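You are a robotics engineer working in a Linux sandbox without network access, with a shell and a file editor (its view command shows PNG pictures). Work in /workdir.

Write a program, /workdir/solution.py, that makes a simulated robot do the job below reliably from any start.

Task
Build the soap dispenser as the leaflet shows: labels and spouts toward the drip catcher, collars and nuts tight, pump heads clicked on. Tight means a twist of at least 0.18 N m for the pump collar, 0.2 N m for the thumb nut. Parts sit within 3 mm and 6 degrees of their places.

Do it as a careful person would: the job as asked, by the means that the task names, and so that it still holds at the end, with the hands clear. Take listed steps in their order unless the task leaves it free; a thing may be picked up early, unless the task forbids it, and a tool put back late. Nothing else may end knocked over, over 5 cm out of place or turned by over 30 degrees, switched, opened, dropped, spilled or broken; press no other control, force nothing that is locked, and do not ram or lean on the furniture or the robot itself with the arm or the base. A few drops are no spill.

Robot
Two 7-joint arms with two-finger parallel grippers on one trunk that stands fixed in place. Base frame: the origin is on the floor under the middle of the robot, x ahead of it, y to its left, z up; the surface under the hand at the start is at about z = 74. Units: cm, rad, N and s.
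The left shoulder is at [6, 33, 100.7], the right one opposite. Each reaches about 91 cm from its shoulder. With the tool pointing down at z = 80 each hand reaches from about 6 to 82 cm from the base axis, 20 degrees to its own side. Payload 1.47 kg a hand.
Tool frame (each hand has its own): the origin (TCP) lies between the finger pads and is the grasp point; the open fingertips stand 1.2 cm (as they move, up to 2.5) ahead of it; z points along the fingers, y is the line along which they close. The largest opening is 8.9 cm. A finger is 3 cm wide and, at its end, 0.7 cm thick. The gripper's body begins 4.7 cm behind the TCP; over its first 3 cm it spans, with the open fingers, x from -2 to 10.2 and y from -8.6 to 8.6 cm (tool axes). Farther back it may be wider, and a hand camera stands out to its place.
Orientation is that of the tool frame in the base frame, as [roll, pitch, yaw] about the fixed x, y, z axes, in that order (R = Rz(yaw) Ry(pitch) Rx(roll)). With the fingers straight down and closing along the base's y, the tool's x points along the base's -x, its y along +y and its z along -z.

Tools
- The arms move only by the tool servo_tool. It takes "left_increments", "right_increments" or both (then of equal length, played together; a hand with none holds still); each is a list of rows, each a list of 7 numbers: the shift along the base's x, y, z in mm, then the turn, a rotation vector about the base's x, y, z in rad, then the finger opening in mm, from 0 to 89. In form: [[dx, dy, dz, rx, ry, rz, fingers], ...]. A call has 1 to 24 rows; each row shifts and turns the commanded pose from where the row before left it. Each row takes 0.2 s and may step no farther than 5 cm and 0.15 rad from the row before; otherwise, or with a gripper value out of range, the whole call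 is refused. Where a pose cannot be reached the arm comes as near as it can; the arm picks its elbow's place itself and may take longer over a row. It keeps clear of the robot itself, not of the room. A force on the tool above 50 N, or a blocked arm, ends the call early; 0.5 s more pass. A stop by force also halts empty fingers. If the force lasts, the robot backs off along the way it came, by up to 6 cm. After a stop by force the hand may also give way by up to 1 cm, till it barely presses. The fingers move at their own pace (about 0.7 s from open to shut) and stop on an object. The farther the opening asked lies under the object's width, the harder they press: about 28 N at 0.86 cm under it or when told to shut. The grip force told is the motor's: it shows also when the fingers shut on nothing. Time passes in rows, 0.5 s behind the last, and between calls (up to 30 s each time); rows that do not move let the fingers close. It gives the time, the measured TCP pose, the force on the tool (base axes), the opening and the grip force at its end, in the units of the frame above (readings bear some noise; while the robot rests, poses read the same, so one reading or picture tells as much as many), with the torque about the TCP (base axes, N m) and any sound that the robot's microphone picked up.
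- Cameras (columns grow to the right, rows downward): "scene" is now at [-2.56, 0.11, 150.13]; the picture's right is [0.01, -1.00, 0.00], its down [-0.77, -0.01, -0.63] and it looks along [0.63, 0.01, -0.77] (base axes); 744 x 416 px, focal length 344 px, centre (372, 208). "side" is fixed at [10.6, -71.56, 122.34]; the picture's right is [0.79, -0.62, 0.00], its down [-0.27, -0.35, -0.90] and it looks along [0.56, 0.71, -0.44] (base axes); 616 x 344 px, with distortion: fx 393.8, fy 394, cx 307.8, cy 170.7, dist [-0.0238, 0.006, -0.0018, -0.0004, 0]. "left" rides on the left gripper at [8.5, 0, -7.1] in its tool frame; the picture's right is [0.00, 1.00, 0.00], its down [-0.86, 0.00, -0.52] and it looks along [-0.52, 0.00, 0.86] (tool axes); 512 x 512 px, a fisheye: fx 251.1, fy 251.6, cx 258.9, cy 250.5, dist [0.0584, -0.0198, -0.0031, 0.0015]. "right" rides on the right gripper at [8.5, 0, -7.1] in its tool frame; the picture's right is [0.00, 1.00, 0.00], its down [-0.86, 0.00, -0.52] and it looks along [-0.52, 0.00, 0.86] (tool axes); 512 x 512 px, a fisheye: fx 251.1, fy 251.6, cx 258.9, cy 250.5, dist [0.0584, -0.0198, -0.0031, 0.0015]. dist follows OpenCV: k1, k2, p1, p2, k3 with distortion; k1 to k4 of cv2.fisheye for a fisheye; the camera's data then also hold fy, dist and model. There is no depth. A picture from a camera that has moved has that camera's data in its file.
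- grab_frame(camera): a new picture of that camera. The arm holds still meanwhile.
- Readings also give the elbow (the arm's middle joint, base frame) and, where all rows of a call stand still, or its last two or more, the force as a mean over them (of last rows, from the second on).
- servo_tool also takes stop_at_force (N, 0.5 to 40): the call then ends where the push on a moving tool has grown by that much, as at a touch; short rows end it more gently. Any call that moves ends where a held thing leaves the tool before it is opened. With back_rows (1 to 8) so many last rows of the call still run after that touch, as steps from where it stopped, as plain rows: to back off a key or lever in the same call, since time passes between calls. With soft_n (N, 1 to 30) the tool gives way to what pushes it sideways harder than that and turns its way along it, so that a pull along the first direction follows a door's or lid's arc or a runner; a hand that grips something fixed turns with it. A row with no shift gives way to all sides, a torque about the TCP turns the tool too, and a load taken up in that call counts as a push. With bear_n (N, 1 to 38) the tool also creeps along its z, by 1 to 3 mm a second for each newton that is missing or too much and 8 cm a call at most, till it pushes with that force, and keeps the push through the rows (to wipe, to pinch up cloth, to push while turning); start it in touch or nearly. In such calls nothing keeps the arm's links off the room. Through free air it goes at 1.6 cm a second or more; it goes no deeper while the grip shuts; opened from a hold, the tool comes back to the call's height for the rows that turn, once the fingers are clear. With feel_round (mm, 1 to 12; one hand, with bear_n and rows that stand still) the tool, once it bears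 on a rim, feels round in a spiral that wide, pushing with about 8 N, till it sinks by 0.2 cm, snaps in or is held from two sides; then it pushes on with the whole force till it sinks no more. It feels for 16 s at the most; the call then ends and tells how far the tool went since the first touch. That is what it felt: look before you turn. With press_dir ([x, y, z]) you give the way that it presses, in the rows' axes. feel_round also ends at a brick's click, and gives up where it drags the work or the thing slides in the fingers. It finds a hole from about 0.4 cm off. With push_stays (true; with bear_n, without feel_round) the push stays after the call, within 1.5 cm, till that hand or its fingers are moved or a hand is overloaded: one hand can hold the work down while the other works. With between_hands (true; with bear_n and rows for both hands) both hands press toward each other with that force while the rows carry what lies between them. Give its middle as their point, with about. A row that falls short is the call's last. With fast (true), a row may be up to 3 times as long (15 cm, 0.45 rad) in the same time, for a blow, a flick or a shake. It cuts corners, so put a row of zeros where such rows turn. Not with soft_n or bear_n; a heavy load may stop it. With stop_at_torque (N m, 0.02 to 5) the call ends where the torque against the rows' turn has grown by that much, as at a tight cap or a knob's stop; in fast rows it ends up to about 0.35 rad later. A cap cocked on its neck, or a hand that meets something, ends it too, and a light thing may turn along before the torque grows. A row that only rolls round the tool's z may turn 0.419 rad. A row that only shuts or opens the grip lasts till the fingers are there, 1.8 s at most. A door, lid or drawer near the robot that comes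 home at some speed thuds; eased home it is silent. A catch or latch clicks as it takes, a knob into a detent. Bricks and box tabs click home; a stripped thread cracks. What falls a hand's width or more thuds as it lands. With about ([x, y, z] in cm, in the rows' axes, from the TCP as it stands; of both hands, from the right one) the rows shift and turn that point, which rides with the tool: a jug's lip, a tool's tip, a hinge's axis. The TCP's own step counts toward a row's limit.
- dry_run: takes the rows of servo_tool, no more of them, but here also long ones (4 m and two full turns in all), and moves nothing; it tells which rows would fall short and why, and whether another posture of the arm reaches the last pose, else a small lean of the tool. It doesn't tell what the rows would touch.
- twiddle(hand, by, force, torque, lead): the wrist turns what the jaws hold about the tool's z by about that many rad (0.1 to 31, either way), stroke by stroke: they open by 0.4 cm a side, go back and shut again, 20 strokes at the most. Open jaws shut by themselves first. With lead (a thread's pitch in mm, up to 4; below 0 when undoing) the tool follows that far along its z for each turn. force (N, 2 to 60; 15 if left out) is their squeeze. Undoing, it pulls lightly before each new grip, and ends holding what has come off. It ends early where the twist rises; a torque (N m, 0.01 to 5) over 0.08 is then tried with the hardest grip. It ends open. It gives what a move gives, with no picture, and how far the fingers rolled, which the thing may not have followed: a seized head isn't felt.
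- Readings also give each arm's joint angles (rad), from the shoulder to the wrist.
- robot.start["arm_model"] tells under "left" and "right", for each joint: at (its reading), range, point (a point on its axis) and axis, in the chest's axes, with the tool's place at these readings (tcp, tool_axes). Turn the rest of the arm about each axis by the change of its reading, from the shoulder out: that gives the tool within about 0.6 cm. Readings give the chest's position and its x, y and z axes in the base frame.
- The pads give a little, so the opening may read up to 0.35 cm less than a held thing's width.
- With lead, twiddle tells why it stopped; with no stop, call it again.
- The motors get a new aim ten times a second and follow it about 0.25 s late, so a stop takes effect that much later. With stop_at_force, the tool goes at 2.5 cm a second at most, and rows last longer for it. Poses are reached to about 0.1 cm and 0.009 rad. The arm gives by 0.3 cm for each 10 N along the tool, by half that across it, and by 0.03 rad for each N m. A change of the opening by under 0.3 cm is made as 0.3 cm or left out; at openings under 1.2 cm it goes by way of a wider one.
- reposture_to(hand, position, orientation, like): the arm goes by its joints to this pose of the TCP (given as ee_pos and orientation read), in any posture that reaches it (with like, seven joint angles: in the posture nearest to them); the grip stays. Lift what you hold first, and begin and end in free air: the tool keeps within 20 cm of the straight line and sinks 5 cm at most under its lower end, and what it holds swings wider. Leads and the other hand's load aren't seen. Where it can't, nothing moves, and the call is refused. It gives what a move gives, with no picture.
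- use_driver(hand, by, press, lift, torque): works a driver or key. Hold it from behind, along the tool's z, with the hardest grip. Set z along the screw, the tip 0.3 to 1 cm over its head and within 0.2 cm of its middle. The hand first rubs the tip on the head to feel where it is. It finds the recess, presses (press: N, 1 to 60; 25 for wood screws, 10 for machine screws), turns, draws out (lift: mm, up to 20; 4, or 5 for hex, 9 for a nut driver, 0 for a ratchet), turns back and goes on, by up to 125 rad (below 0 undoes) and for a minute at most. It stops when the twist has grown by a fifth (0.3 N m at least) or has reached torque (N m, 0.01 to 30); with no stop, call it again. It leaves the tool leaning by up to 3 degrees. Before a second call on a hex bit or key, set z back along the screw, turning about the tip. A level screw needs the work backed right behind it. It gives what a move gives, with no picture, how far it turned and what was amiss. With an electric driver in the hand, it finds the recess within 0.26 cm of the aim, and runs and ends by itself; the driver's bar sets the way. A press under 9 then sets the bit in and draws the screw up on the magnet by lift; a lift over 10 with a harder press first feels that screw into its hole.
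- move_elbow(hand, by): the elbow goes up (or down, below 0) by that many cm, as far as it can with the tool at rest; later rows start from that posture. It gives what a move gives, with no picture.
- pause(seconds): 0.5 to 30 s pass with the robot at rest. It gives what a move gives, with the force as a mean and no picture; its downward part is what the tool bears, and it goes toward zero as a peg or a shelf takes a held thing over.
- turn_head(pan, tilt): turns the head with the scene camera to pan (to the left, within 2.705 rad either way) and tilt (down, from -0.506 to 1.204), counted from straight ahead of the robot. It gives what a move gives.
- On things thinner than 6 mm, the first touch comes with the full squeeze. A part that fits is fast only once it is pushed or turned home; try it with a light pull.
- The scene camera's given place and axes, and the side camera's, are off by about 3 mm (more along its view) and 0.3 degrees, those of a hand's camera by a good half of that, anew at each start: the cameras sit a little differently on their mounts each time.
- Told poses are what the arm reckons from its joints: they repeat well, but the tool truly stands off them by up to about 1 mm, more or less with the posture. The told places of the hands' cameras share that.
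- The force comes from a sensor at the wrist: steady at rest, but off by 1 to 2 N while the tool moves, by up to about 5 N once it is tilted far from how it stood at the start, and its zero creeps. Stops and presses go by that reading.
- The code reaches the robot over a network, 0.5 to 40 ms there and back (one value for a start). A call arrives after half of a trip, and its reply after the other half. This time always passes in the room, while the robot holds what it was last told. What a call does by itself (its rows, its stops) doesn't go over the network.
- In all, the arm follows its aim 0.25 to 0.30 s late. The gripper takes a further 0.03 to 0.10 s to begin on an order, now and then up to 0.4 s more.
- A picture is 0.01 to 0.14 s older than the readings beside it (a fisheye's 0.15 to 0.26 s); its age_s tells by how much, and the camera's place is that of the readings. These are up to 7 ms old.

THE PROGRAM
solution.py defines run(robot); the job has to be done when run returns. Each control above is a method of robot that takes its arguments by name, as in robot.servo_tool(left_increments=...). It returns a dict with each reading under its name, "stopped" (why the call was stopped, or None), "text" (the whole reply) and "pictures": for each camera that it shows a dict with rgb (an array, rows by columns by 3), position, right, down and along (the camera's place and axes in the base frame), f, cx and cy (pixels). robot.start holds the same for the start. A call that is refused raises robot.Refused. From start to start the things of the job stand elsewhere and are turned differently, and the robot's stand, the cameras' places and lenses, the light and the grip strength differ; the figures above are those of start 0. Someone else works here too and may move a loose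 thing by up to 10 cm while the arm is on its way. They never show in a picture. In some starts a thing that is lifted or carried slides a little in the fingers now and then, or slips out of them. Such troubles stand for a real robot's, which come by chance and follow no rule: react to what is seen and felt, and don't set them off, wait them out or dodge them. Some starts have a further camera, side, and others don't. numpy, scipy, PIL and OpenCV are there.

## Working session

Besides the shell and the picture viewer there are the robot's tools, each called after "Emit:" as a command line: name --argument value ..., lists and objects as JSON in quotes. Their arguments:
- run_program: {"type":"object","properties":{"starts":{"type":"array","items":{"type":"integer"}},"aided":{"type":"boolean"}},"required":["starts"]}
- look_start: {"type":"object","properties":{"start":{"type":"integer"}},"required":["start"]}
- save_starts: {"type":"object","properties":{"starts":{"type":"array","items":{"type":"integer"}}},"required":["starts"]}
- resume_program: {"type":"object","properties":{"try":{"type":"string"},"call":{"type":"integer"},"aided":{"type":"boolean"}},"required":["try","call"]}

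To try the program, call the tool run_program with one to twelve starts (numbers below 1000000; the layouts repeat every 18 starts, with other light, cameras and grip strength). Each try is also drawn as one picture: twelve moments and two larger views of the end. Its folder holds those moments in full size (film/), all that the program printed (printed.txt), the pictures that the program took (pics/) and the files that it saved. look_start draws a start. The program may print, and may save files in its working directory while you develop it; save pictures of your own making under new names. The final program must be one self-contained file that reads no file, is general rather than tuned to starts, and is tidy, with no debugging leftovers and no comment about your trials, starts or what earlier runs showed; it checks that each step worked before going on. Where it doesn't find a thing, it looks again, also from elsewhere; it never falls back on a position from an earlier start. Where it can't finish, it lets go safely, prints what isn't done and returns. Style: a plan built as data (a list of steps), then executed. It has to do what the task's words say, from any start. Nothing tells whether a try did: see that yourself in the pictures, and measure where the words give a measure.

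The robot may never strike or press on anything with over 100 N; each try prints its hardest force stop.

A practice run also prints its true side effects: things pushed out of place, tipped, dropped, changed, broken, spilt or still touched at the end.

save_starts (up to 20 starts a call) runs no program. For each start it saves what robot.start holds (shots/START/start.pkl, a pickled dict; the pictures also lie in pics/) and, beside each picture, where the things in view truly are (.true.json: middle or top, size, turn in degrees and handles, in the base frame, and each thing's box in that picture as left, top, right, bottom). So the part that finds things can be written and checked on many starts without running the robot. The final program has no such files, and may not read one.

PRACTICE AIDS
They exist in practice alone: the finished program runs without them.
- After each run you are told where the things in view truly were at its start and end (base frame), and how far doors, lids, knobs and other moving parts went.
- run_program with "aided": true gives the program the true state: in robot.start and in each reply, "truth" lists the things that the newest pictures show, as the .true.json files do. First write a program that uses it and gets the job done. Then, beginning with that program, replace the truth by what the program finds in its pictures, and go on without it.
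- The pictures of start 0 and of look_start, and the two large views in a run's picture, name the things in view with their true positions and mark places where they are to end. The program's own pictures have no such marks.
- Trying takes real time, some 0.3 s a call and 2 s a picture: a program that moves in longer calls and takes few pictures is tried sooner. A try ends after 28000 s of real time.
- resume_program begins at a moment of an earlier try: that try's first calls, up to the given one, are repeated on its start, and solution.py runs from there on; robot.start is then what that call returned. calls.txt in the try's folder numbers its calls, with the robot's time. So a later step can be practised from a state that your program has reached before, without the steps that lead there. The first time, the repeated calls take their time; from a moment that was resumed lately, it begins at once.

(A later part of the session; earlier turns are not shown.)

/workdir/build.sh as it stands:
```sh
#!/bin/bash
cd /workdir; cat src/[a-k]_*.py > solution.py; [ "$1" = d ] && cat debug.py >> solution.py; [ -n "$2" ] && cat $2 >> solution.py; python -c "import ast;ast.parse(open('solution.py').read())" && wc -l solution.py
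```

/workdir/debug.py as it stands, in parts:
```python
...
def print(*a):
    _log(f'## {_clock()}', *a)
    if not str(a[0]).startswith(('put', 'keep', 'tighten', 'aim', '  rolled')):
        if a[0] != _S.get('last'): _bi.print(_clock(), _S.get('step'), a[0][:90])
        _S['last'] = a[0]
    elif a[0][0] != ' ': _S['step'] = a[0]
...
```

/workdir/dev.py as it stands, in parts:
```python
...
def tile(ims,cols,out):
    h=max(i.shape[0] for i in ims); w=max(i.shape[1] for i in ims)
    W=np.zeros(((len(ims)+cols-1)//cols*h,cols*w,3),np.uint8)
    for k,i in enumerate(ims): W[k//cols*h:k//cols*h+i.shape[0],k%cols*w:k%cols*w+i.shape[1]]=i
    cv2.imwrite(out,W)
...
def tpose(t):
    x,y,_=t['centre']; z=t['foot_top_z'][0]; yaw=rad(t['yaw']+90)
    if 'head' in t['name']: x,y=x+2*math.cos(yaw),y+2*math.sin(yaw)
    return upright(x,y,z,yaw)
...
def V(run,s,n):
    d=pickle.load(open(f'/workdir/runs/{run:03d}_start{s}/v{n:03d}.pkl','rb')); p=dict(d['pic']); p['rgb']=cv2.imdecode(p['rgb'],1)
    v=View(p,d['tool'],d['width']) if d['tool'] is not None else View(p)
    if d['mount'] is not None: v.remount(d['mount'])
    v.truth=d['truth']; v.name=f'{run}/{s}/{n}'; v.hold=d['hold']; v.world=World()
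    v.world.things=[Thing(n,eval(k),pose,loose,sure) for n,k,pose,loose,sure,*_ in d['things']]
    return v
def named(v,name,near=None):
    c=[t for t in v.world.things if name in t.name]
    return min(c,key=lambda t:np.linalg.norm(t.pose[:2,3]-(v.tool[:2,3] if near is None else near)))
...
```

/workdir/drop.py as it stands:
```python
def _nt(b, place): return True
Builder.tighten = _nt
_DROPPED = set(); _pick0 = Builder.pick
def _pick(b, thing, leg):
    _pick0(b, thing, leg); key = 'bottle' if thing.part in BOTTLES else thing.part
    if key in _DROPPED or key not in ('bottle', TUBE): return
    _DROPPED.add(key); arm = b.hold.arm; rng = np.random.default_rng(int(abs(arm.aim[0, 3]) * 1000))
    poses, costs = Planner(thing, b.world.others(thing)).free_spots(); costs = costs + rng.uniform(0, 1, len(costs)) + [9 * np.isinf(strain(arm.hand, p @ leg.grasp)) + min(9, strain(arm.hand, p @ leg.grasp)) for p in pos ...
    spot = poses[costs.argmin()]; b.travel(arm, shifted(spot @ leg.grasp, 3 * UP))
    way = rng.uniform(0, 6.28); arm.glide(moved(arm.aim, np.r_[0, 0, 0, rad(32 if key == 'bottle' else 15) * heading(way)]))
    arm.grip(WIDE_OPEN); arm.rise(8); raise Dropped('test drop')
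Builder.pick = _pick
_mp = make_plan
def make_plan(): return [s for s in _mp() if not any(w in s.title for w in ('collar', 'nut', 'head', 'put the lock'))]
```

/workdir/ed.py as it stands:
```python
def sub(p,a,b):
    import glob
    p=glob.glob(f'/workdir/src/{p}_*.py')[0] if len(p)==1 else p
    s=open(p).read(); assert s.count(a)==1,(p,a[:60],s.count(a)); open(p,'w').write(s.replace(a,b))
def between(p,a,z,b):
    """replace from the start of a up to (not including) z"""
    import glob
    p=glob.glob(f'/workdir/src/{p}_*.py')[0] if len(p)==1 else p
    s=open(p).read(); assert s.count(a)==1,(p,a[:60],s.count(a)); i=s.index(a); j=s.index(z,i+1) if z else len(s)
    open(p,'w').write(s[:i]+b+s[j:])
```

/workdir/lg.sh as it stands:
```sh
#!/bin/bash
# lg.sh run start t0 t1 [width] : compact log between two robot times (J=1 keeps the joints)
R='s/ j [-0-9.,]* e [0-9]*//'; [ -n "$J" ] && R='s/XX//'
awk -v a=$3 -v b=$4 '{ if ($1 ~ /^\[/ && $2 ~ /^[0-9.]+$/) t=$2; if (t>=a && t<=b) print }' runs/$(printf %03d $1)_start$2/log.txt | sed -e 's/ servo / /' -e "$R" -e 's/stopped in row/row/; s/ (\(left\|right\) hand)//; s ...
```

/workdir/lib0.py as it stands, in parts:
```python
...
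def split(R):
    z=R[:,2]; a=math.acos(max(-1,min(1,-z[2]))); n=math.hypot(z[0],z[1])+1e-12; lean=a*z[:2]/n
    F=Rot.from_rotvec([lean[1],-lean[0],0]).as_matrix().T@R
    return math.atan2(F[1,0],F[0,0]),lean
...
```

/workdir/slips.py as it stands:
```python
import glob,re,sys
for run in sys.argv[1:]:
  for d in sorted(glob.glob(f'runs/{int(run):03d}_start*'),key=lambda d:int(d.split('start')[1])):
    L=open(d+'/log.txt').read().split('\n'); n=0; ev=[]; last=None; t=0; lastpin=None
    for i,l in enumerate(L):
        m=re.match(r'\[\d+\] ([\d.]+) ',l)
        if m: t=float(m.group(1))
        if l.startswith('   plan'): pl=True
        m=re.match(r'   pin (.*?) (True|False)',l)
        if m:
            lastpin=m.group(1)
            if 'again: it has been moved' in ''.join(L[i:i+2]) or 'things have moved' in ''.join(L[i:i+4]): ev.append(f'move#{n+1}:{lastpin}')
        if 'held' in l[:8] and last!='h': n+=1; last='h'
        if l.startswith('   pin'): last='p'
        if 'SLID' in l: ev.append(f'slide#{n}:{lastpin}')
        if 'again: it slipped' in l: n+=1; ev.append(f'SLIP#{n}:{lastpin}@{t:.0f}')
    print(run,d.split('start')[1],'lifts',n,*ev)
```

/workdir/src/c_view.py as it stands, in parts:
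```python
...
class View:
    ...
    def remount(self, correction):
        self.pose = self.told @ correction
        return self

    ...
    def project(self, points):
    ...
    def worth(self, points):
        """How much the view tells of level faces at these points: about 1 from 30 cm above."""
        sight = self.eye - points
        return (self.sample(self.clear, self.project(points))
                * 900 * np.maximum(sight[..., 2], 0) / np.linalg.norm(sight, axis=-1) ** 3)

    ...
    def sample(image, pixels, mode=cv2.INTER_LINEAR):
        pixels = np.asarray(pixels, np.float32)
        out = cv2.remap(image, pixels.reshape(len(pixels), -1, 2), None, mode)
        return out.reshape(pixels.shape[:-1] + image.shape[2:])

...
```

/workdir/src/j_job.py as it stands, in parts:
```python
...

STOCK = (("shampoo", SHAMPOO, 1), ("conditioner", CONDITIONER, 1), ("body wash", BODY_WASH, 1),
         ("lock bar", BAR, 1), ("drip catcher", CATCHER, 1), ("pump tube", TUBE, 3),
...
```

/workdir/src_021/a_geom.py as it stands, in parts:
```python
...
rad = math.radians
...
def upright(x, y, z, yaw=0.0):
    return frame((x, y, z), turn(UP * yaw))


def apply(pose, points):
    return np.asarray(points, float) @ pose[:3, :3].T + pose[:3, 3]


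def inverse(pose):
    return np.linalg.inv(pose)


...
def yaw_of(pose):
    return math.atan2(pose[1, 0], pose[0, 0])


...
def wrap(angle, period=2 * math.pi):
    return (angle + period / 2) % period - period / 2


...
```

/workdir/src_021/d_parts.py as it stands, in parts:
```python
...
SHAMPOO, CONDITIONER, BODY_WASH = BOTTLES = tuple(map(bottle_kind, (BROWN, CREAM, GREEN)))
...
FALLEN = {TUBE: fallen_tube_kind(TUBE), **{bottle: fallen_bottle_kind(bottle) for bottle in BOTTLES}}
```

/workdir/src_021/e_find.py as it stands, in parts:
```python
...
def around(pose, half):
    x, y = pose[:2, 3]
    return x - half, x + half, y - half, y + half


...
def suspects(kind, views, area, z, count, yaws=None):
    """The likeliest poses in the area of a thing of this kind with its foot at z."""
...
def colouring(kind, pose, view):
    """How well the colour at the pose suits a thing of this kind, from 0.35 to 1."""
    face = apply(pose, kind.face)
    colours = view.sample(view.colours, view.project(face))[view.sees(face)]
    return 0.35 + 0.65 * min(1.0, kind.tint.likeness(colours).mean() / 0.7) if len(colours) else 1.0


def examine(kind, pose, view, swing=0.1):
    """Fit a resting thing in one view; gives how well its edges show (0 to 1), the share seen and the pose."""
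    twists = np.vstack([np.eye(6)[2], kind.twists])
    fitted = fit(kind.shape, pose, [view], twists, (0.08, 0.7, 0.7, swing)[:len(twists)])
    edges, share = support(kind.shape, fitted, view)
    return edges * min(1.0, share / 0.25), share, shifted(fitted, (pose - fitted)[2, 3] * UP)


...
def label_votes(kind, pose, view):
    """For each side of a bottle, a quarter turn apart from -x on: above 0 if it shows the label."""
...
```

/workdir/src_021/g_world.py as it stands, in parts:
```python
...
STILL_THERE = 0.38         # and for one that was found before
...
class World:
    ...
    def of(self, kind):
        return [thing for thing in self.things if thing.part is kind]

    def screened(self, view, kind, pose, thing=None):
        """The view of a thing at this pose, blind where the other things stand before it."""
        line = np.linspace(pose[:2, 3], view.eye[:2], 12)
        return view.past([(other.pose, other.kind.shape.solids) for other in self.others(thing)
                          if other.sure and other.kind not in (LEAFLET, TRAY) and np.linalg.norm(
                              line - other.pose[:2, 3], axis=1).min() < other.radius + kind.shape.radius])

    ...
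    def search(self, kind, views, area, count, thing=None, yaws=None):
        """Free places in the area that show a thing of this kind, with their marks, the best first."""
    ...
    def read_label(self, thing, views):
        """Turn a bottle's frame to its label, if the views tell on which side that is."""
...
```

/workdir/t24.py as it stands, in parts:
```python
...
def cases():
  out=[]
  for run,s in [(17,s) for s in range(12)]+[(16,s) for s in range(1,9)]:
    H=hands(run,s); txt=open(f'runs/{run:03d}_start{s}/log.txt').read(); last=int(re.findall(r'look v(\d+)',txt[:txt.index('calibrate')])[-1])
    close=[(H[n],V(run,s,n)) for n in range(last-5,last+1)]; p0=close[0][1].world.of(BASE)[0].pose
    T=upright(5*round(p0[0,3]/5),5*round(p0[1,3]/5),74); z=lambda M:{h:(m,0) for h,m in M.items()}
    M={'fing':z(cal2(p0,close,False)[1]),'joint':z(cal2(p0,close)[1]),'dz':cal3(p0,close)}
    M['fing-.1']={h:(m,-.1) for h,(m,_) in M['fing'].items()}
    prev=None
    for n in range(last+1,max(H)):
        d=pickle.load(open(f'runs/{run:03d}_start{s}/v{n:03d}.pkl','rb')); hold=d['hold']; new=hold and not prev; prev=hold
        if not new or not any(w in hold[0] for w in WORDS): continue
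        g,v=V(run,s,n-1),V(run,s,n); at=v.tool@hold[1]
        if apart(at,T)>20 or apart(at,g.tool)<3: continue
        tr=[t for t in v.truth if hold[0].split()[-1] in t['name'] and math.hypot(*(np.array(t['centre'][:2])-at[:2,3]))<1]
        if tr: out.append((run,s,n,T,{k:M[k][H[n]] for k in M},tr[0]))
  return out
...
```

```bash
cd /workdir && cat > e1.py <<'EOF'
from ed import *
between('g','    def read_label(self, thing, views):','        second, first','''    def read_label(self, thing, views):
        """Turn a bottle's frame to its label, if the views tell on which side that is."""
        votes = np.zeros(4)
        for view in views:
            view = self.screened(view, thing.kind, thing.pose, thing)
            mark, _, pose = examine(thing.kind, thing.pose, view, 0.03)
            votes += label_votes(thing.kind, pose if mark > STILL_THERE else thing.pose, view)
''')
EOF
python e1.py; cat > t31.py <<'EOF'
from dev import *
import re
vs=[V(20,7,n) for n in range(46,52)]; w=vs[0].world; th=named(vs[0],'shampoo'); print(w.read_label(th,vs[:2]),math.degrees(yaw_of(th.pose)))
for d in sorted(glob.glob('runs/017_start*')+glob.glob('runs/020_start*')):
    run,s=int(d[5:8]),int(d.split('start')[1]); L=open(d+'/log.txt').read(); n=max(int(x) for x in re.findall(r'look v(\d+)',L[:L.index('   label')]))
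    vs=[V(run,s,k) for k in range(1,n+1)]; nxt=V(run,s,n+1); w=nxt.world
    mounts={}
    for k in range(n+1,n+60):
        try: v=V(run,s,k)
        except: break
        hand=re.search(rf'look v{k:03d} (\w+)',L).group(1); mounts.setdefault(hand,inverse(v.told)@v.pose)
        if len(mounts)==2: break
    for k,v in enumerate(vs,1):
        hand=re.search(rf'look v{k:03d} (\w+)',L).group(1)
        if hand in mounts: v.remount(mounts[hand])
    out=[]
    for kind,name in zip(BOTTLES,('shampoo','conditioner','body wash')):
        th=w.of(kind)[0]; T=[t for v in vs for t in v.truth or [] if name in t['name']][0]; tp=tpose(T)
        th.pose=th.pose@upright(0,0,0,math.pi/2*round(wrap(yaw_of(tp)-yaw_of(th.pose))/(math.pi/2)))
        old=sum(label_votes(kind,th.pose,w.screened(v,kind,th.pose,th)) for v in vs); new=np.zeros(4); t=time.process_time()
        for view in vs:
            view=w.screened(view,kind,th.pose,th); mark,_,pose=examine(kind,th.pose,view,0.03); new+=label_votes(kind,pose if mark>STILL_THERE else th.pose,view)
        out.append(f'{old.round(1)}->{new.round(1)}')
    print(run,s,*out,f'{time.process_time()-t:.1f}')
EOF
python t31.py
```

```text
True 178.94327413592163
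17 0 [ 0.8  0.  -1.6 -7.8]->[ 0.8  0.  -1.6 -7.8] [ 3.3  0.  -1.5 -7.8]->[ 3.3  0.  -1.6 -6.8] [ 2.  -7.6 -2.7 -0.9]->[ 2.  -7.5 -2.7 -0.9] 0.5
17 1 [ 2.5 -6.   0.  -1.9]->[ 2.5 -6.   0.  -1.9] [ 5.  -0.9 -0.9 -1.2]->[ 5.  -0.9 -0.9 -1.2] [ 4.   0.   0.  -2.1]->[ 3.   0.   0.  -2.1] 0.5
17 10 [ 0.   0.  -2.7  0. ]->[ 0.   0.  -2.7  0. ] [ 1.  -0.6 -5.  -5. ]->[ 1.  -0.6 -4.9 -5. ] [ 0.  -5.7 -0.6  0. ]->[ 0.  -5.7 -0.6  0. ] 0.6
17 11 [ 1.7 -6.7 -0.7  0. ]->[ 1.7 -6.7 -0.7  0. ] [ 0.   0.  -0.6 -3.2]->[ 0.   0.  -0.6 -3.1] [ 1.  -1.1 -2.  -6. ]->[ 1.  -1.1 -2.  -6.1] 0.6
17 2 [ 5.9  0.   0.  -3.2]->[ 5.9  0.   0.  -3.2] [ 0.  -1.  -6.6 -2.8]->[ 0.  -1.  -6.5 -2.8] [ 0.8 -4.7 -1.8 -0.6]->[ 0.8 -5.7 -1.8 -0.6] 0.5
17 3 [ 0.7  0.  -0.6 -4.7]->[ 0.7  0.  -0.6 -4.7] [ 0.  -1.6 -6.5 -0.6]->[ 0.  -1.6 -6.5 -0.6] [ 5.5 -1.   0.  -0.6]->[ 5.7 -1.   0.  -0.7] 0.5
17 4 [ 0.   0.  -1.  -2.4]->[ 0.   0.  -1.  -2.4] [ 3.8 -1.   0.  -1.4]->[ 3.7 -1.   0.  -1.5] [ 0.   0.  -6.8 -4.3]->[ 0.   0.  -6.9 -4.3] 0.4
17 5 [ 2.4 -7.7  0.   0. ]->[ 2.4 -7.7  0.   0. ] [ 0.  -2.2 -2.   0. ]->[ 0.  -2.1 -2.   0. ] [ 0.  -0.8 -2.  -0.6]->[ 0.  -0.8 -2.  -0.6] 0.4
17 6 [ 0.   0.  -1.  -2.7]->[ 0.   0.  -1.  -2.7] [ 0.  -1.8 -7.6 -5.6]->[ 0.  -1.8 -7.6 -5.6] [ 4.4 -4.  -1.8 -0.7]->[ 4.4 -4.  -1.8 -0.7] 0.5
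17 7 [ 0.   0.  -2.7 -3.8]->[ 0.   0.  -2.7 -3.8] [ 7.3  0.  -0.6 -3.2]->[ 7.3  0.  -0.6 -3.2] [ 0.8 -5.  -3.7 -1. ]->[ 0.8 -5.  -3.7 -1. ] 0.5
17 8 [ 0.  -1.  -6.8 -0.5]->[ 0.  -1.  -6.8 -0.5] [ 0.8  0.  -2.  -8.6]->[ 1.5  0.  -2.  -8.6] [ 0.  -1.  -6.4 -1. ]->[ 0.  -1.  -6.4 -1. ] 0.6
17 9 [ 5.7  0.  -0.6 -2.8]->[ 5.7  0.  -0.6 -2.8] [ 3.1  0.   0.  -6.8]->[ 3.1  0.   0.  -6.8] [ 2.  -0.8  0.  -0.7]->[ 2.  -0.8  0.  -0.7] 0.5
20 0 [ 0.8  0.  -1.6 -7.8]->[ 0.8  0.  -1.6 -7.8] [ 3.2  0.  -1.6 -7.8]->[ 3.2  0.  -1.6 -7.8] [ 2.  -7.5 -1.7 -0.9]->[ 2.  -7.6 -1.7 -0.9] 0.4
20 11 [ 1.7 -6.7 -0.7  0. ]->[ 1.7 -6.7 -0.7  0. ] [ 0.   0.  -0.6 -3.1]->[ 0.   0.  -0.6 -3.1] [ 1.  -1.1 -1.  -6.1]->[ 1.  -1.1 -1.  -6.1] 0.5
20 5 [ 2.4 -7.7  0.   0. ]->[ 2.4 -7.7  0.   0. ] [ 0.  -2.1 -2.   0. ]->[ 0.  -2.1 -2.   0. ] [ 0.  -0.8 -2.  -0.6]->[ 0.  -0.8 -2.  -0.6] 0.4
20 7 [ 0.   0.  -2.7 -3.8]->[ 0.   0.  -2.7 -3.8] [ 7.3  0.  -0.6 -2.6]->[ 7.3  0.  -0.6 -3.2] [ 0.8 -5.  -3.6 -1. ]->[ 0.8 -5.  -3.7 -1. ] 0.4
```

```bash
cd /workdir && ./build.sh d drop.py
```

```text
1978 solution.py
```

Emit:
run_program --starts '[0,5,7,11,2,14]' --aided true

```text
start 0: the program ran to its end; ended at 496 s after 218 calls; force stops 0; side effects: none; picture: runs/022_start0/film.png
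truly, at the start (base frame, cm): shampoo bottle middle [80.2, 10.4, 79.5], turned 24.0 degrees; pump tube middle [76.1, -29.1, 81.3], turned 56.0 degrees; conditioner bottle middle [71.3, 22.7, 79.5], turned 49.0 degrees; pump tube middle [73.0, -33.7, 81.3], turned 56.0 degrees; body wash bottle middle [47.8, -1.3, 79.5], turned 4.0 degrees; pump tube middle [69.9, -38.2, 81.3], turned 56.0 degrees; lock bar middle [59.1, 32.4, 74.4], turned -90.0 degrees; drip catcher middle [43.5, 22.2, 74.8], turned -63.0 degrees; pump collar middle [58.3, -21.5, 75.2], turned 92.0 degrees; pump head middle [49.3, -21.9, 75.4], turned -88.0 degrees; pump collar middle [58.6, -27.9, 75.2], turned 92.0 degrees; pump head middle [49.6, -28.3, 75.4], turned -88.0 degrees; pump collar middle [58.8, -34.3, 75.2], turned 92.0 degrees; pump head middle [49.8, -34.7, 75.4], turned -88.0 degrees; thumb nut middle [58.0, -40.0, 75.1], turned 92.0 degrees; thumb nut middle [50.0, -40.4, 75.1], turned 92.0 degrees
truly, at the end (base frame, cm): shampoo bottle middle [70.0, 7.0, 80.7], turned -90.0 degrees; pump tube middle [70.0, 0.1, 83.4], turned 71.0 degrees; conditioner bottle middle [70.0, 0.0, 80.7], turned -91.0 degrees; pump tube middle [70.0, 7.1, 83.4], turned 86.0 degrees; body wash bottle middle [70.0, -6.9, 80.7], turned -90.0 degrees; pump tube middle [69.9, -6.9, 83.4], turned -161.0 degrees; lock bar middle [59.1, 32.4, 74.4], turned -90.0 degrees; drip catcher middle [63.9, 0.0, 76.0], turned -90.0 degrees; pump collar middle [58.3, -21.5, 75.2], turned 92.0 degrees; pump head middle [49.3, -21.9, 75.4], turned -88.0 degrees; pump collar middle [58.6, -27.9, 75.2], turned 92.0 degrees; pump head middle [49.6, -28.3, 75.4], turned -88.0 degrees; pump collar middle [58.8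, -34.3, 75.2], turned 92.0 degrees; pump head middle [49.8, -34.7, 75.4], turned -88.0 degrees; thumb nut middle [58.0, -40.0, 75.1], turned 92.0 degrees; thumb nut middle [50.0, -40.4, 75.1], turned 92.0 degrees
163.8 put the shampoo bottle in place   again: test drop
495.6 put the body wash tube in place The dispenser is built.
cpu 48

start 5: the program ran to its end; ended at 593 s after 257 calls; force stops 0; side effects: none; picture: runs/022_start5/film.png
truly, at the start (base frame, cm): shampoo bottle middle [77.0, 22.2, 79.5], turned -131.0 degrees; pump tube middle [76.0, -8.5, 81.3], turned 78.0 degrees; conditioner bottle middle [85.2, 34.7, 79.5], turned 160.0 degrees; pump tube middle [74.8, -13.9, 81.3], turned 78.0 degrees; body wash bottle middle [35.7, 43.8, 79.5], turned -150.0 degrees; pump tube middle [73.7, -19.3, 81.3], turned 78.0 degrees; lock bar middle [62.7, 42.1, 74.4], turned -107.0 degrees; drip catcher middle [47.2, 28.6, 74.8], turned 106.0 degrees; pump collar middle [57.4, -14.1, 75.2], turned 93.0 degrees; pump head middle [48.4, -14.5, 75.4], turned -87.0 degrees; pump collar middle [57.7, -20.4, 75.2], turned 93.0 degrees; pump head middle [48.7, -20.9, 75.4], turned -87.0 degrees; pump collar middle [58.0, -26.8, 75.2], turned 93.0 degrees; pump head middle [49.1, -27.3, 75.4], turned -87.0 degrees; thumb nut middle [57.3, -32.6, 75.1], turned 93.0 degrees; thumb nut middle [49.4, -33.0, 75.1], turned 93.0 degrees
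truly, at the end (base frame, cm): shampoo bottle middle [65.0, 17.0, 80.7], turned -90.0 degrees; pump tube middle [65.0, 10.0, 83.4], turned 93.0 degrees; conditioner bottle middle [65.0, 10.0, 80.7], turned -90.0 degrees; pump tube middle [65.0, 17.1, 83.4], turned 108.0 degrees; body wash bottle middle [65.0, 3.0, 80.7], turned -90.0 degrees; pump tube middle [65.0, 3.0, 83.4], turned 154.0 degrees; lock bar middle [62.7, 42.1, 74.4], turned -107.0 degrees; drip catcher middle [58.9, 10.1, 76.0], turned 90.0 degrees; pump collar middle [57.4, -14.1, 75.2], turned 93.0 degrees; pump head middle [48.4, -14.5, 75.4], turned -87.0 degrees; pump collar middle [57.7, -20.4, 75.2], turned 93.0 degrees; pump head middle [48.7, -20.9, 75.4], turned -87.0 degrees; pump collar middle [58.0, -26.8, 75.2], turned 93.0 degrees; pump head middle [49.1, -27.3, 75.4], turned -87.0 degrees; thumb nut middle [57.3, -32.6, 75.1], turned 93.0 degrees; thumb nut middle [49.4, -33.0, 75.1], turned 93.0 degrees
192.6 put the shampoo bottle in place   again: test drop
250.8 put the shampoo bottle in place   again: the shampoo isn't to be seen
470.5 put the shampoo tube in place   again: test drop
592.7 put the body wash tube in place The dispenser is built.
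cpu 57

start 7: the program ran to its end; ended at 539 s after 234 calls; force stops 0; side effects: none; picture: runs/022_start7/film.png
truly, at the start (base frame, cm): shampoo bottle middle [75.3, 30.8, 79.5], turned 83.0 degrees; pump tube middle [81.4, -18.0, 81.3], turned 86.0 degrees; conditioner bottle middle [72.2, 18.2, 79.5], turned -28.0 degrees; pump tube middle [81.0, -23.5, 81.3], turned 86.0 degrees; body wash bottle middle [47.1, 7.8, 79.5], turned -71.0 degrees; pump tube middle [80.7, -29.0, 81.3], turned 86.0 degrees; lock bar middle [64.0, 26.1, 74.4], turned -88.0 degrees; drip catcher middle [39.8, 24.1, 74.8], turned 8.0 degrees; pump collar middle [61.2, -29.7, 75.2], turned 94.0 degrees; pump head middle [52.2, -30.3, 75.4], turned -86.0 degrees; pump collar middle [61.6, -36.1, 75.2], turned 94.0 degrees; pump head middle [52.7, -36.7, 75.4], turned -86.0 degrees; pump collar middle [62.1, -42.5, 75.2], turned 94.0 degrees; pump head middle [53.1, -43.1, 75.4], turned -86.0 degrees; thumb nut middle [61.4, -48.2, 75.1], turned 94.0 degrees; thumb nut middle [53.5, -48.8, 75.1], turned 94.0 degrees
truly, at the end (base frame, cm): shampoo bottle middle [70.0, 2.0, 80.7], turned -90.0 degrees; pump tube middle [70.0, -4.9, 83.4], turned 101.0 degrees; conditioner bottle middle [70.0, -5.0, 80.7], turned -89.0 degrees; pump tube middle [70.0, 2.0, 83.4], turned 101.0 degrees; body wash bottle middle [70.1, -12.0, 80.7], turned -90.0 degrees; pump tube middle [70.1, -12.0, 83.4], turned -42.0 degrees; lock bar middle [64.0, 26.1, 74.4], turned -88.0 degrees; drip catcher middle [64.1, -5.0, 76.0], turned -90.0 degrees; pump collar middle [61.2, -29.7, 75.2], turned 94.0 degrees; pump head middle [52.2, -30.3, 75.4], turned -86.0 degrees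; pump collar middle [61.6, -36.1, 75.2], turned 94.0 degrees; pump head middle [52.7, -36.7, 75.4], turned -86.0 degrees; pump collar middle [62.1, -42.5, 75.2], turned 94.0 degrees; pump head middle [53.1, -43.1, 75.4], turned -86.0 degrees; thumb nut middle [61.4, -48.2, 75.1], turned 94.0 degrees; thumb nut middle [53.5, -48.8, 75.1], turned 94.0 degrees
168.5 put the shampoo bottle in place   again: it slipped out of the fingers
413.2 put the shampoo tube in place   again: test drop
539.1 put the body wash tube in place The dispenser is built.
cpu 49

start 11: the program ran to its end; ended at 530 s after 229 calls; force stops 0; side effects: none; picture: runs/022_start11/film.png
truly, at the start (base frame, cm): shampoo bottle middle [76.3, 24.3, 79.5], turned -144.0 degrees; pump tube middle [73.9, -17.2, 81.3], turned 105.0 degrees; conditioner bottle middle [83.8, 37.6, 79.5], turned 60.0 degrees; pump tube middle [75.3, -22.5, 81.3], turned 105.0 degrees; body wash bottle middle [48.4, 8.5, 79.5], turned 154.0 degrees; pump tube middle [76.7, -27.8, 81.3], turned 105.0 degrees; lock bar middle [64.6, 57.5, 74.4], turned 173.0 degrees; drip catcher middle [53.3, 40.6, 74.8], turned 40.0 degrees; pump collar middle [60.6, -16.4, 75.2], turned 99.0 degrees; pump head middle [51.7, -17.8, 75.4], turned -81.0 degrees; pump collar middle [61.6, -22.7, 75.2], turned 99.0 degrees; pump head middle [52.8, -24.1, 75.4], turned -81.0 degrees; pump collar middle [62.7, -29.0, 75.2], turned 99.0 degrees; pump head middle [53.8, -30.5, 75.4], turned -81.0 degrees; thumb nut middle [62.6, -34.8, 75.1], turned 99.0 degrees; thumb nut middle [54.7, -36.1, 75.1], turned 99.0 degrees
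truly, at the end (base frame, cm): shampoo bottle middle [65.0, 17.0, 80.7], turned -90.0 degrees; pump tube middle [65.1, 3.1, 83.4], turned -26.0 degrees; conditioner bottle middle [65.0, 10.0, 80.7], turned -90.0 degrees; pump tube middle [65.1, 17.1, 83.4], turned 135.0 degrees; body wash bottle middle [65.0, 3.1, 80.7], turned -90.0 degrees; pump tube middle [65.1, 10.1, 83.4], turned 120.0 degrees; lock bar middle [64.6, 57.5, 74.4], turned 173.0 degrees; drip catcher middle [58.9, 10.1, 76.0], turned -90.0 degrees; pump collar middle [60.6, -16.4, 75.2], turned 99.0 degrees; pump head middle [51.7, -17.8, 75.4], turned -81.0 degrees; pump collar middle [61.6, -22.7, 75.2], turned 99.0 degrees; pump head middle [52.8, -24.1, 75.4], turned -81.0 degrees; pump collar middle [62.7, -29.0, 75.2], turned 99.0 degrees; pump head middle [53.8, -30.5, 75.4], turned -81.0 degrees; thumb nut middle [62.6, -34.8, 75.1], turned 99.0 degrees; thumb nut middle [54.7, -36.1, 75.1], turned 99.0 degrees
144.3 put the drip catcher in place   again: test drop
530.0 put the body wash tube in place The dispenser is built.
cpu 50

start 2: the program ran to its end; ended at 463 s after 195 calls; force stops 0; side effects: none; picture: runs/022_start2/film.png
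truly, at the start (base frame, cm): shampoo bottle middle [77.8, 27.5, 79.5], turned -18.0 degrees; pump tube middle [71.5, -21.3, 81.3], turned 76.0 degrees; conditioner bottle middle [75.0, 3.8, 79.5], turned 68.0 degrees; pump tube middle [70.2, -26.6, 81.3], turned 76.0 degrees; body wash bottle middle [41.7, 25.5, 79.5], turned -58.0 degrees; pump tube middle [68.9, -32.0, 81.3], turned 76.0 degrees; lock bar middle [58.2, 30.2, 74.4], turned -59.0 degrees; drip catcher middle [43.8, 3.5, 74.8], turned -79.0 degrees; pump collar middle [57.3, -23.4, 75.2], turned 79.0 degrees; pump head middle [48.5, -21.6, 75.4], turned -101.0 degrees; pump collar middle [56.1, -29.6, 75.2], turned 79.0 degrees; pump head middle [47.3, -27.9, 75.4], turned -101.0 degrees; pump collar middle [54.9, -35.9, 75.2], turned 79.0 degrees; pump head middle [46.0, -34.2, 75.4], turned -101.0 degrees; thumb nut middle [52.8, -41.3, 75.1], turned 79.0 degrees; thumb nut middle [45.0, -39.8, 75.1], turned 79.0 degrees
truly, at the end (base frame, cm): shampoo bottle middle [65.0, 7.0, 80.7], turned -90.0 degrees; pump tube middle [65.0, 0.1, 83.4], turned 91.0 degrees; conditioner bottle middle [65.0, 0.0, 80.7], turned -89.0 degrees; pump tube middle [65.0, 7.1, 83.4], turned 91.0 degrees; body wash bottle middle [65.0, -7.0, 80.7], turned -90.0 degrees; pump tube middle [50.3, -10.7, 75.3], turned 102.0 degrees; lock bar middle [58.2, 30.2, 74.4], turned -59.0 degrees; drip catcher middle [59.0, 0.0, 76.0], turned -90.0 degrees; pump collar middle [57.3, -23.4, 75.2], turned 79.0 degrees; pump head middle [48.5, -21.6, 75.4], turned -101.0 degrees; pump collar middle [56.1, -29.6, 75.2], turned 79.0 degrees; pump head middle [47.3, -27.9, 75.4], turned -101.0 degrees; pump collar middle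 [54.9, -35.9, 75.2], turned 79.0 degrees; pump head middle [46.0, -34.2, 75.4], turned -101.0 degrees; thumb nut middle [52.8, -41.3, 75.1], turned 79.0 degrees; thumb nut middle [45.0, -39.8, 75.1], turned 79.0 degrees
160.7 put the shampoo bottle in place   again: test drop
441.6 put the body wash tube in place   again: no hand gets at the pump tube
441.6 put the body wash tube in place Stopped: no hand gets at the pump tube
463.1 put the body wash tube in place Not done: put the body wash tube in place
cpu 65

start 14: the program ran to its end; ended at 555 s after 240 calls; force stops 0; side effects: none; picture: runs/022_start14/film.png
truly, at the start (base frame, cm): shampoo bottle middle [84.9, 27.6, 79.5], turned 107.0 degrees; pump tube middle [70.9, -28.8, 81.3], turned 73.0 degrees; conditioner bottle middle [82.3, 36.1, 79.5], turned 97.0 degrees; pump tube middle [69.3, -34.1, 81.3], turned 73.0 degrees; body wash bottle middle [47.9, -7.5, 79.5], turned 73.0 degrees; pump tube middle [67.8, -39.3, 81.3], turned 73.0 degrees; lock bar middle [43.8, 37.8, 74.4], turned 18.0 degrees; drip catcher middle [36.0, 21.2, 74.8], turned 179.0 degrees; pump collar middle [52.6, -22.7, 75.2], turned 105.0 degrees; pump head middle [43.9, -25.0, 75.4], turned -75.0 degrees; pump collar middle [54.3, -28.8, 75.2], turned 105.0 degrees; pump head middle [45.6, -31.2, 75.4], turned -75.0 degrees; pump collar middle [55.9, -35.0, 75.2], turned 105.0 degrees; pump head middle [47.2, -37.4, 75.4], turned -75.0 degrees; thumb nut middle [56.4, -40.8, 75.1], turned 105.0 degrees; thumb nut middle [48.7, -42.9, 75.1], turned 105.0 degrees
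truly, at the end (base frame, cm): shampoo bottle middle [65.1, 7.0, 80.7], turned -90.0 degrees; pump tube middle [64.9, 0.0, 83.4], turned 88.0 degrees; conditioner bottle middle [65.0, 0.0, 80.7], turned -90.0 degrees; pump tube middle [65.1, 7.0, 83.4], turned 104.0 degrees; body wash bottle middle [65.0, -7.0, 80.7], turned -90.0 degrees; pump tube middle [49.7, -11.3, 74.9], turned 96.0 degrees; lock bar middle [43.8, 37.8, 74.4], turned 18.0 degrees; drip catcher middle [58.8, 0.0, 76.0], turned 90.0 degrees; pump collar middle [52.6, -22.7, 75.2], turned 105.0 degrees; pump head middle [43.9, -25.0, 75.4], turned -75.0 degrees; pump collar middle [54.3, -28.8, 75.2], turned 105.0 degrees; pump head middle [45.6, -31.2, 75.4], turned -75.0 degrees; pump collar middle [55.9, -35.0, 75.2], turned 105.0 degrees; pump head middle [47.2, -37.4, 75.4], turned -75.0 degrees; thumb nut middle [56.4, -40.8, 75.1], turned 105.0 degrees; thumb nut middle [48.7, -42.9, 75.1], turned 105.0 degrees
179.5 put the shampoo bottle in place   again: test drop
533.8 put the body wash tube in place   again: no hand gets at the pump tube
533.8 put the body wash tube in place Stopped: no hand gets at the pump tube
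554.6 put the body wash tube in place Not done: put the body wash tube in place
cpu 71
```

```bash
cd /workdir && ./lg.sh 22 5 185 275 150 | grep -v '^[0-9.]* [lr] n' ; echo; ./lg.sh 22 2 330 445 150 | grep -v '^[0-9.]* [lr] n' | cut -c1-150 | head -60
```

```text
## 192.6   again: test drop
  look v026 left
   refind shampoo False  1s (36.39,12.67,74.00 y0.0 t0.0) TRUE [27.2, 6.2] z[74.0, 79.4] y155.0 t90
  look v027 left
   refind shampoo False  1s (36.39,12.67,74.00 y0.0 t0.0) TRUE [27.2, 6.2] z[74.0, 79.4] y155.0 t90
  look v028 left
   refind shampoo False  1s (36.39,12.67,74.00 y0.0 t0.0) TRUE [27.2, 6.2] z[74.0, 79.4] y155.0 t90
  look v029 left
  look v030 left
  look v031 right
  look v032 right
  look v033 right
  look v034 right
  look v035 right
  look v036 left
  look v037 left
  look v038 left
   refind shampoo False  4s (36.39,12.67,74.00 y0.0 t0.0) TRUE [27.2, 6.2] z[74.0, 79.4] y155.0 t90
## 250.8   again: the shampoo isn't to be seen
  look v039 left
   refind shampoo False  1s (36.39,12.67,74.00 y0.0 t0.0) TRUE [27.2, 6.2] z[74.0, 79.4] y155.0 t90
  look v040 left
   refind shampoo False  1s (36.39,12.67,74.00 y0.0 t0.0) TRUE [27.2, 6.2] z[74.0, 79.4] y155.0 t90
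  look v041 left
   refind shampoo True FALLEN 1s (27.85,6.88,74.00 y-139.4 t0.0) TRUE [27.2, 6.2] z[74.0, 79.4] y155.0 t90
   plan shampoo 0.9s 4.9 r False (33.66,-4.31,78.66 y-120.0 t90.0) [41. 35.  0.] 60

  look v044 right
   sinking BODY_WASH 0.01
   held body wash  (59.54,-11.65,78.75 y-0.3 t0.3) TRUE [59.6, -11.6] z[78.7, 89.8] y0.0 t0
   lower over 0.01 goal [64.83 -7.15 87.35]
  look v045 right
   confirm body wash m0.73 s0.79 (64.93,-7.02,75.20 y-0.0 t0.0) -> (64.94,-7.02,75.20 y0.4 t0.0) TRUE [65.0, -7.0] z[75.2, 86.2] y0.0 t0
   base m0.66 s0.51 (64.93,-0.05,74.00 y0.1 t0.0)
  look v046 right
   label body wash True (64.94,-7.02,75.20 y0.4 t0.0) TRUE [65.0, -7.0] z[75.2, 86.2] y0.0 t0
   find_label body wash True 0.3s
## 347.8 put the shampoo tube in place
   plan pump tube 0.1s 0.4 r True (64.93,6.98,76.70 y30.0 t0.0) [ 0. 15.  0.] 30
   plan pump tube 0.1s 0.4 r True (64.93,6.98,76.70 y15.0 t0.0) [30. 15.  0.] 45
   plan pump tube 0.1s 0.4 r True (64.93,6.98,76.70 y30.0 t0.0) [ 0. 15.  0.] 30
  look v047 right
   pin pump tube True m0.53 s1.00 (68.78,-32.01,74.60 y0.0 t0.0) TRUE [68.9, -32.0] z[74.6, 88.1] y166.0 t0
   lower over -0.06 goal [ 68.64 -32.01  87.45]
  look v048 right
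   pin pump tube True m0.69 s1.00 (68.83,-32.02,74.60 y0.0 t0.0) TRUE [68.9, -32.0] z[74.6, 88.1] y166.0 t0
  look v049 right
   pin pump tube True m0.52 s0.44 (68.81,-32.07,74.60 y0.0 t0.0) TRUE [68.9, -32.0] z[74.6, 88.1] y166.0 t0
## 371.6   again: test drop
  look v050 right
   refind pump tube True FALLEN 2s (50.32,-10.73,74.00 y12.1 t0.0) TRUE [50.3, -10.7] z[73.1, 77.4] y-168.0 t81
   plan pump tube 0.9s None
   plan pump tube 0.1s 0.4 r True (64.93,6.98,76.70 y15.0 t0.0) [30. 15.  0.] 45
   plan pump tube 0.1s 0.4 r True (64.93,6.98,76.70 y15.0 t0.0) [15. 15. -0.] 30
  look v051 right
   pin pump tube True m0.60 s1.00 (70.10,-26.68,74.60 y0.0 t0.0) TRUE [70.2, -26.6] z[74.6, 88.1] y166.0 t0
   lower over -0.01 goal [ 69.96 -26.71  87.45]
  look v052 right
   pin pump tube True m0.65 s1.00 (70.10,-26.67,74.60 y0.0 t0.0) TRUE [70.2, -26.6] z[74.6, 88.1] y166.0 t0
  look v053 right
   pin pump tube True m0.53 s0.49 (70.10,-26.73,74.60 y0.0 t0.0) TRUE [70.2, -26.6] z[74.6, 88.1] y166.0 t0
  look v054 right
   sinking TUBE 0.03
   held pump tube  (62.24,5.51,87.68 y15.3 t0.2) TRUE [62.3, 5.6] z[87.7, 101.2] y-179.0 t0
   lower over 0.02 goal [64.84  6.91 89.55]
  look v055 right
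   confirm pump tube m0.67 s1.00 (64.93,6.98,76.70 y15.0 t0.0) -> (64.98,7.00,76.70 y15.0 t0.0) TRUE [65.0, 7.1] z[76.7, 90.2] y-179.0 t0
   base m0.69 s0.42 (64.92,-0.04,74.00 y0.0 t0.0)
## 410.1 put the conditioner tube in place
   plan pump tube 0.9s None
   plan pump tube 0.1s 0.4 r True (64.93,-0.02,76.70 y15.0 t0.0) [15. 15. -0.] 30
  look v056 right
   pin pump tube True m0.62 s1.00 (71.38,-21.32,74.60 y0.0 t0.0) TRUE [71.5, -21.3] z[74.6, 88.1] y166.0 t0
   lower over -0.09 goal [ 71.24 -21.36  87.45]
  look v057 right
   pin pump tube True m0.65 s1.00 (71.39,-21.31,74.60 y0.0 t0.0) TRUE [71.5, -21.3] z[74.6, 88.1] y166.0 t0
  look v058 right
   pin pump tube True m0.51 s0.50 (71.41,-21.37,74.60 y0.0 t0.0) TRUE [71.5, -21.3] z[74.6, 88.1] y166.0 t0
  look v059 right
   sinking TUBE 0.05
   held pump tube  (62.33,-1.49,87.66 y14.8 t0.1) TRUE [62.4, -1.4] z[87.6, 101.2] y-179.0 t0
   lower over -0.01 goal [64.8  -0.12 89.55]
  look v060 right
   confirm pump tube m0.47 s0.97 (64.93,-0.02,76.70 y15.0 t0.0) -> (64.80,-0.04,76.70 y15.0 t0.0) TRUE [65.0, 0.1] z[76.7, 90.2] y-179.0 t0
   base m0.70 s0.44 (64.89,-0.05,74.00 y-0.0 t0.0)
## 441.6 put the body wash tube in place
   plan pump tube 0.9s None
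```

```bash
cd /workdir && python slips.py 14 15 16 17 18 19 20 22 2>/dev/null | grep -i -e slip -e slide | cut -c1-170; ./lg.sh 22 5 272 330 150 | grep -v '^[0-9.]* [lr] n' | head -24; cat > t32.py <<'EOF'
from dev import *
ims=[]
for n in (26,27,28,39,40,41):
    v=V(22,5,n); im=v.rgb.astype(np.uint8)[:,:,::-1].copy()
    c=v.project(np.array([[27.2,6.2,77]]))[0].astype(int); cv2.circle(im,tuple(int(x) for x in c),50,(0,0,255),1)
    ims.append(cv2.resize(im,(400,400)))
tile(ims,3,'v/a.png')
EOF
python t32.py
```

```text
14 0 lifts 1 slide#1:drip catcher
14 1 lifts 2 slide#1:drip catcher move#2:shampoo
14 2 lifts 1 slide#1:drip catcher move#2:shampoo move#2:shampoo move#2:shampoo move#2:shampoo move#2:shampoo move#2:shampoo move#2:shampoo move#2:shampoo
14 4 lifts 2 slide#1:drip catcher
15 0 lifts 9 slide#1:drip catcher slide#3:conditioner slide#4:body wash slide#8:pump collar
15 4 lifts 10 slide#1:drip catcher slide#4:conditioner slide#10:conditioner
16 1 lifts 4 slide#1:drip catcher slide#2:shampoo
16 2 lifts 15 SLIP#1:drip catcher@126 slide#2:drip catcher slide#3:shampoo slide#3:shampoo slide#3:shampoo slide#3:shampoo slide#4:shampoo slide#4:shampoo slide#4:shampoo
16 3 lifts 3 move#1:drip catcher slide#1:drip catcher slide#2:shampoo slide#2:shampoo slide#2:shampoo slide#2:shampoo slide#2:shampoo SLIP#3:shampoo@356
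16 4 lifts 5 slide#1:drip catcher slide#3:conditioner slide#4:body wash slide#4:body wash slide#4:body wash slide#4:body wash
16 5 lifts 2 slide#1:drip catcher
16 6 lifts 5 slide#1:drip catcher slide#3:shampoo slide#4:conditioner
16 7 lifts 12 slide#1:drip catcher slide#2:shampoo move#4:body wash slide#4:body wash SLIP#11:lock bar@521
16 8 lifts 2 slide#1:drip catcher move#2:shampoo move#2:shampoo
17 0 lifts 1 slide#1:drip catcher
17 1 lifts 17 slide#1:drip catcher slide#6:pump tube
17 2 lifts 5 slide#1:drip catcher SLIP#3:conditioner@193
17 3 lifts 17 SLIP#11:lock bar@742
17 4 lifts 10 slide#1:drip catcher move#8:pump collar
17 7 lifts 1 slide#1:drip catcher
17 8 lifts 15 slide#1:drip catcher
17 9 lifts 16 slide#1:drip catcher
17 10 lifts 16 slide#1:drip catcher
  look v042 right
   pin shampoo True m0.86 s1.00 (27.79,6.80,74.00 y-139.4 t0.0) TRUE [27.2, 6.2] z[74.0, 79.4] y155.0 t90
   lower over 0.01 goal [26.11  5.37 77.97]
  look v043 right
   pin shampoo True m0.84 s0.77 (27.85,6.81,74.00 y-139.4 t0.0) TRUE [27.2, 6.2] z[74.0, 79.4] y155.0 t90
  look v044 right
   pin shampoo True m0.86 s0.65 (27.83,6.82,74.00 y-139.5 t0.0) TRUE [27.2, 6.2] z[74.0, 79.4] y166.0 t90
  look v045 right
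   sinking FALLEN[SHAMPOO] 0.07
   held shampoo  (32.21,-6.87,82.62 y-71.8 t89.8) TRUE [33.6, -4.6] z[78.0, 89.0] y-30.0 t0
   lower over -0.03 goal [35.68 -0.89 80.87]
  look v046 right
   confirm shampoo m0.29 s1.00 (35.00,-2.00,74.00 y-120.0 t0.0) -> (35.08,-2.01,74.00 y-119.7 t0.0) TRUE [35.1, -2.1] z[74.0, 85.0] y-30.0 t0
   base m0.00 s0.00 (64.90,10.12,74.00 y0.1 t0.0)
312.8 r repos n0  p 42.01,-45.97,105.97 a -0.1,15,-0.1 F -0.8,-0.4,-0.3 w 6.95
  look v047 right
   label shampoo False (35.08,-2.01,74.00 y-119.7 t0.0) TRUE [35.1, -2.1] z[74.0, 85.0] y-30.0 t0
  look v048 right
   label shampoo True (35.08,-2.01,74.00 y-29.7 t0.0) TRUE [35.1, -2.1] z[74.0, 85.0] y-30.0 t0
   find_label shampoo True 0.4s
   plan shampoo 0.0s 0.0 l True (64.89,17.12,75.20 y0.1 t0.0) [-70.   0.   0.] -40
```

View /workdir/v/a.png

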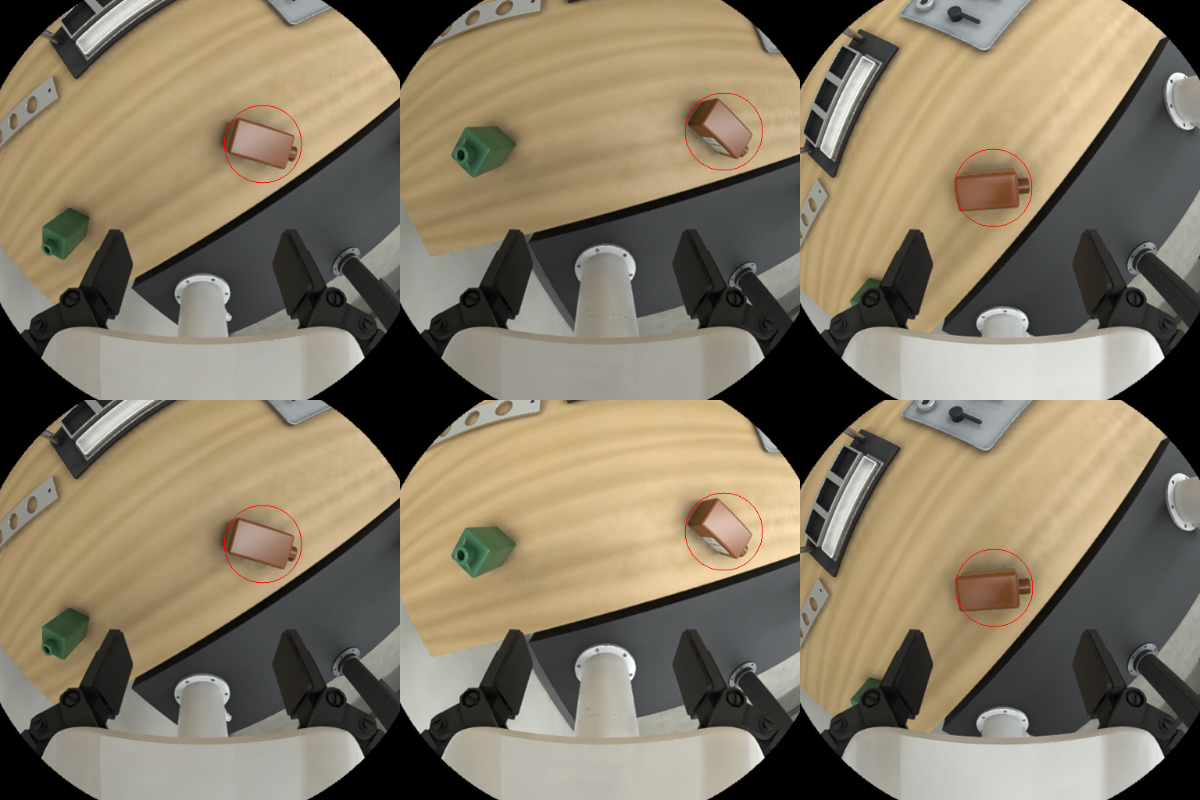

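```bash
cd /workdir && cat > t33.py <<'EOF'
from dev import *
K=FALLEN[SHAMPOO]; pose=upright(27.8,6.8,74,rad(-139.4))
for n in (26,27,28,41,42,43):
    v=V(22,5,n); m,s,p=examine(K,pose,v); f=apply(p,K.face); c=v.sample(v.colours,v.project(f))
    print(n,round(m,2),round(colouring(K,p,v),2),np.percentile(c,[10,50,90],axis=0).round(2).tolist(), [ (round(x[0,3],1),round(x[1,3],1)) for x in suspects(K,[v],around(pose,17),74,3)])
import re
for d in sorted(glob.glob('runs/017_start*')):
    run,s=int(d[5:8]),int(d.split('start')[1]); L=open(d+'/log.txt').read(); n=max(int(x) for x in re.findall(r'look v(\d+)',L[:L.index('   label')]))
    vs=[V(run,s,k) for k in range(1,n+1)]; w=V(run,s,n+1).world; out=[]
    for kind in BOTTLES:
        th=w.of(kind)[0]; worth=[v.worth(apply(th.pose,kind.face)).mean() for v in vs]
        out.append([round(float(colouring(kind,examine(kind,th.pose,vs[i])[2],vs[i])),2) for i in np.argsort(worth)[::-1][:3]])
    print(s,*out)
EOF
python t33.py
```

```text
26 0.88 0.36 [[-0.3, 0.01, 0.04], [0.06, 0.04, 0.2], [0.13, 0.22, 0.23]] [(np.float64(28.2), np.float64(7.2)), (np.float64(34.5), np.float64(12.0)), (np.float64(26.7), np.float64(5.7))]
27 0.91 0.35 [[-0.2, 0.02, 0.1], [-0.03, 0.09, 0.16], [0.14, 0.17, 0.22]] [(np.float64(28.2), np.float64(7.5)), (np.float64(27.6), np.float64(9.6)), (np.float64(33.6), np.float64(13.5))]
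28 0.74 0.89 [[-0.64, 0.2, -0.15], [-0.48, 0.25, -0.02], [-0.34, 0.32, 0.07]] [(np.float64(27.9), np.float64(6.9)), (np.float64(23.4), np.float64(3.9)), (np.float64(22.8), np.float64(6.3))]
41 0.74 0.91 [[-0.61, 0.19, -0.09], [-0.48, 0.26, -0.03], [-0.35, 0.29, 0.08]] [(np.float64(28.2), np.float64(6.6)), (np.float64(26.4), np.float64(5.7)), (np.float64(26.7), np.float64(8.1))]
42 0.86 0.93 [[-0.9, 0.17, -0.32], [-0.61, 0.26, -0.02], [-0.34, 0.37, 0.1]] [(np.float64(27.9), np.float64(6.9)), (np.float64(24.3), np.float64(1.5)), (np.float64(26.1), np.float64(6.0))]
43 0.84 0.76 [[-1.79, 0.26, -0.28], [-0.68, 0.32, -0.16], [-0.51, 0.36, -0.0]] [(np.float64(27.9), np.float64(6.9)), (np.float64(27.9), np.float64(9.3)), (np.float64(33.9), np.float64(8.1))]
0 [1.0, 1.0, 1.0] [1.0, 1.0, 1.0] [1.0, 1.0, 1.0]
1 [1.0, 1.0, 1.0] [1.0, 1.0, 1.0] [1.0, 1.0, 1.0]
10 [1.0, 1.0, 1.0] [1.0, 1.0, 1.0] [1.0, 1.0, 1.0]
11 [1.0, 1.0, 1.0] [1.0, 1.0, 1.0] [1.0, 1.0, 1.0]
2 [1.0, 1.0, 1.0] [1.0, 1.0, 1.0] [1.0, 0.99, 1.0]
3 [1.0, 1.0, 1.0] [1.0, 1.0, 1.0] [1.0, 1.0, 1.0]
4 [1.0, 1.0, 1.0] [1.0, 1.0, 1.0] [1.0, 1.0, 1.0]
5 [1.0, 1.0, 1.0] [1.0, 1.0, 1.0] [1.0, 1.0, 1.0]
6 [1.0, 1.0, 1.0] [1.0, 1.0, 1.0] [1.0, 1.0, 1.0]
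7 [1.0, 1.0, 1.0] [1.0, 1.0, 1.0] [1.0, 1.0, 1.0]
8 [1.0, 1.0, 1.0] [1.0, 1.0, 1.0] [1.0, 1.0, 1.0]
9 [1.0, 1.0, 1.0] [1.0, 1.0, 1.0] [1.0, 1.0, 1.0]
```

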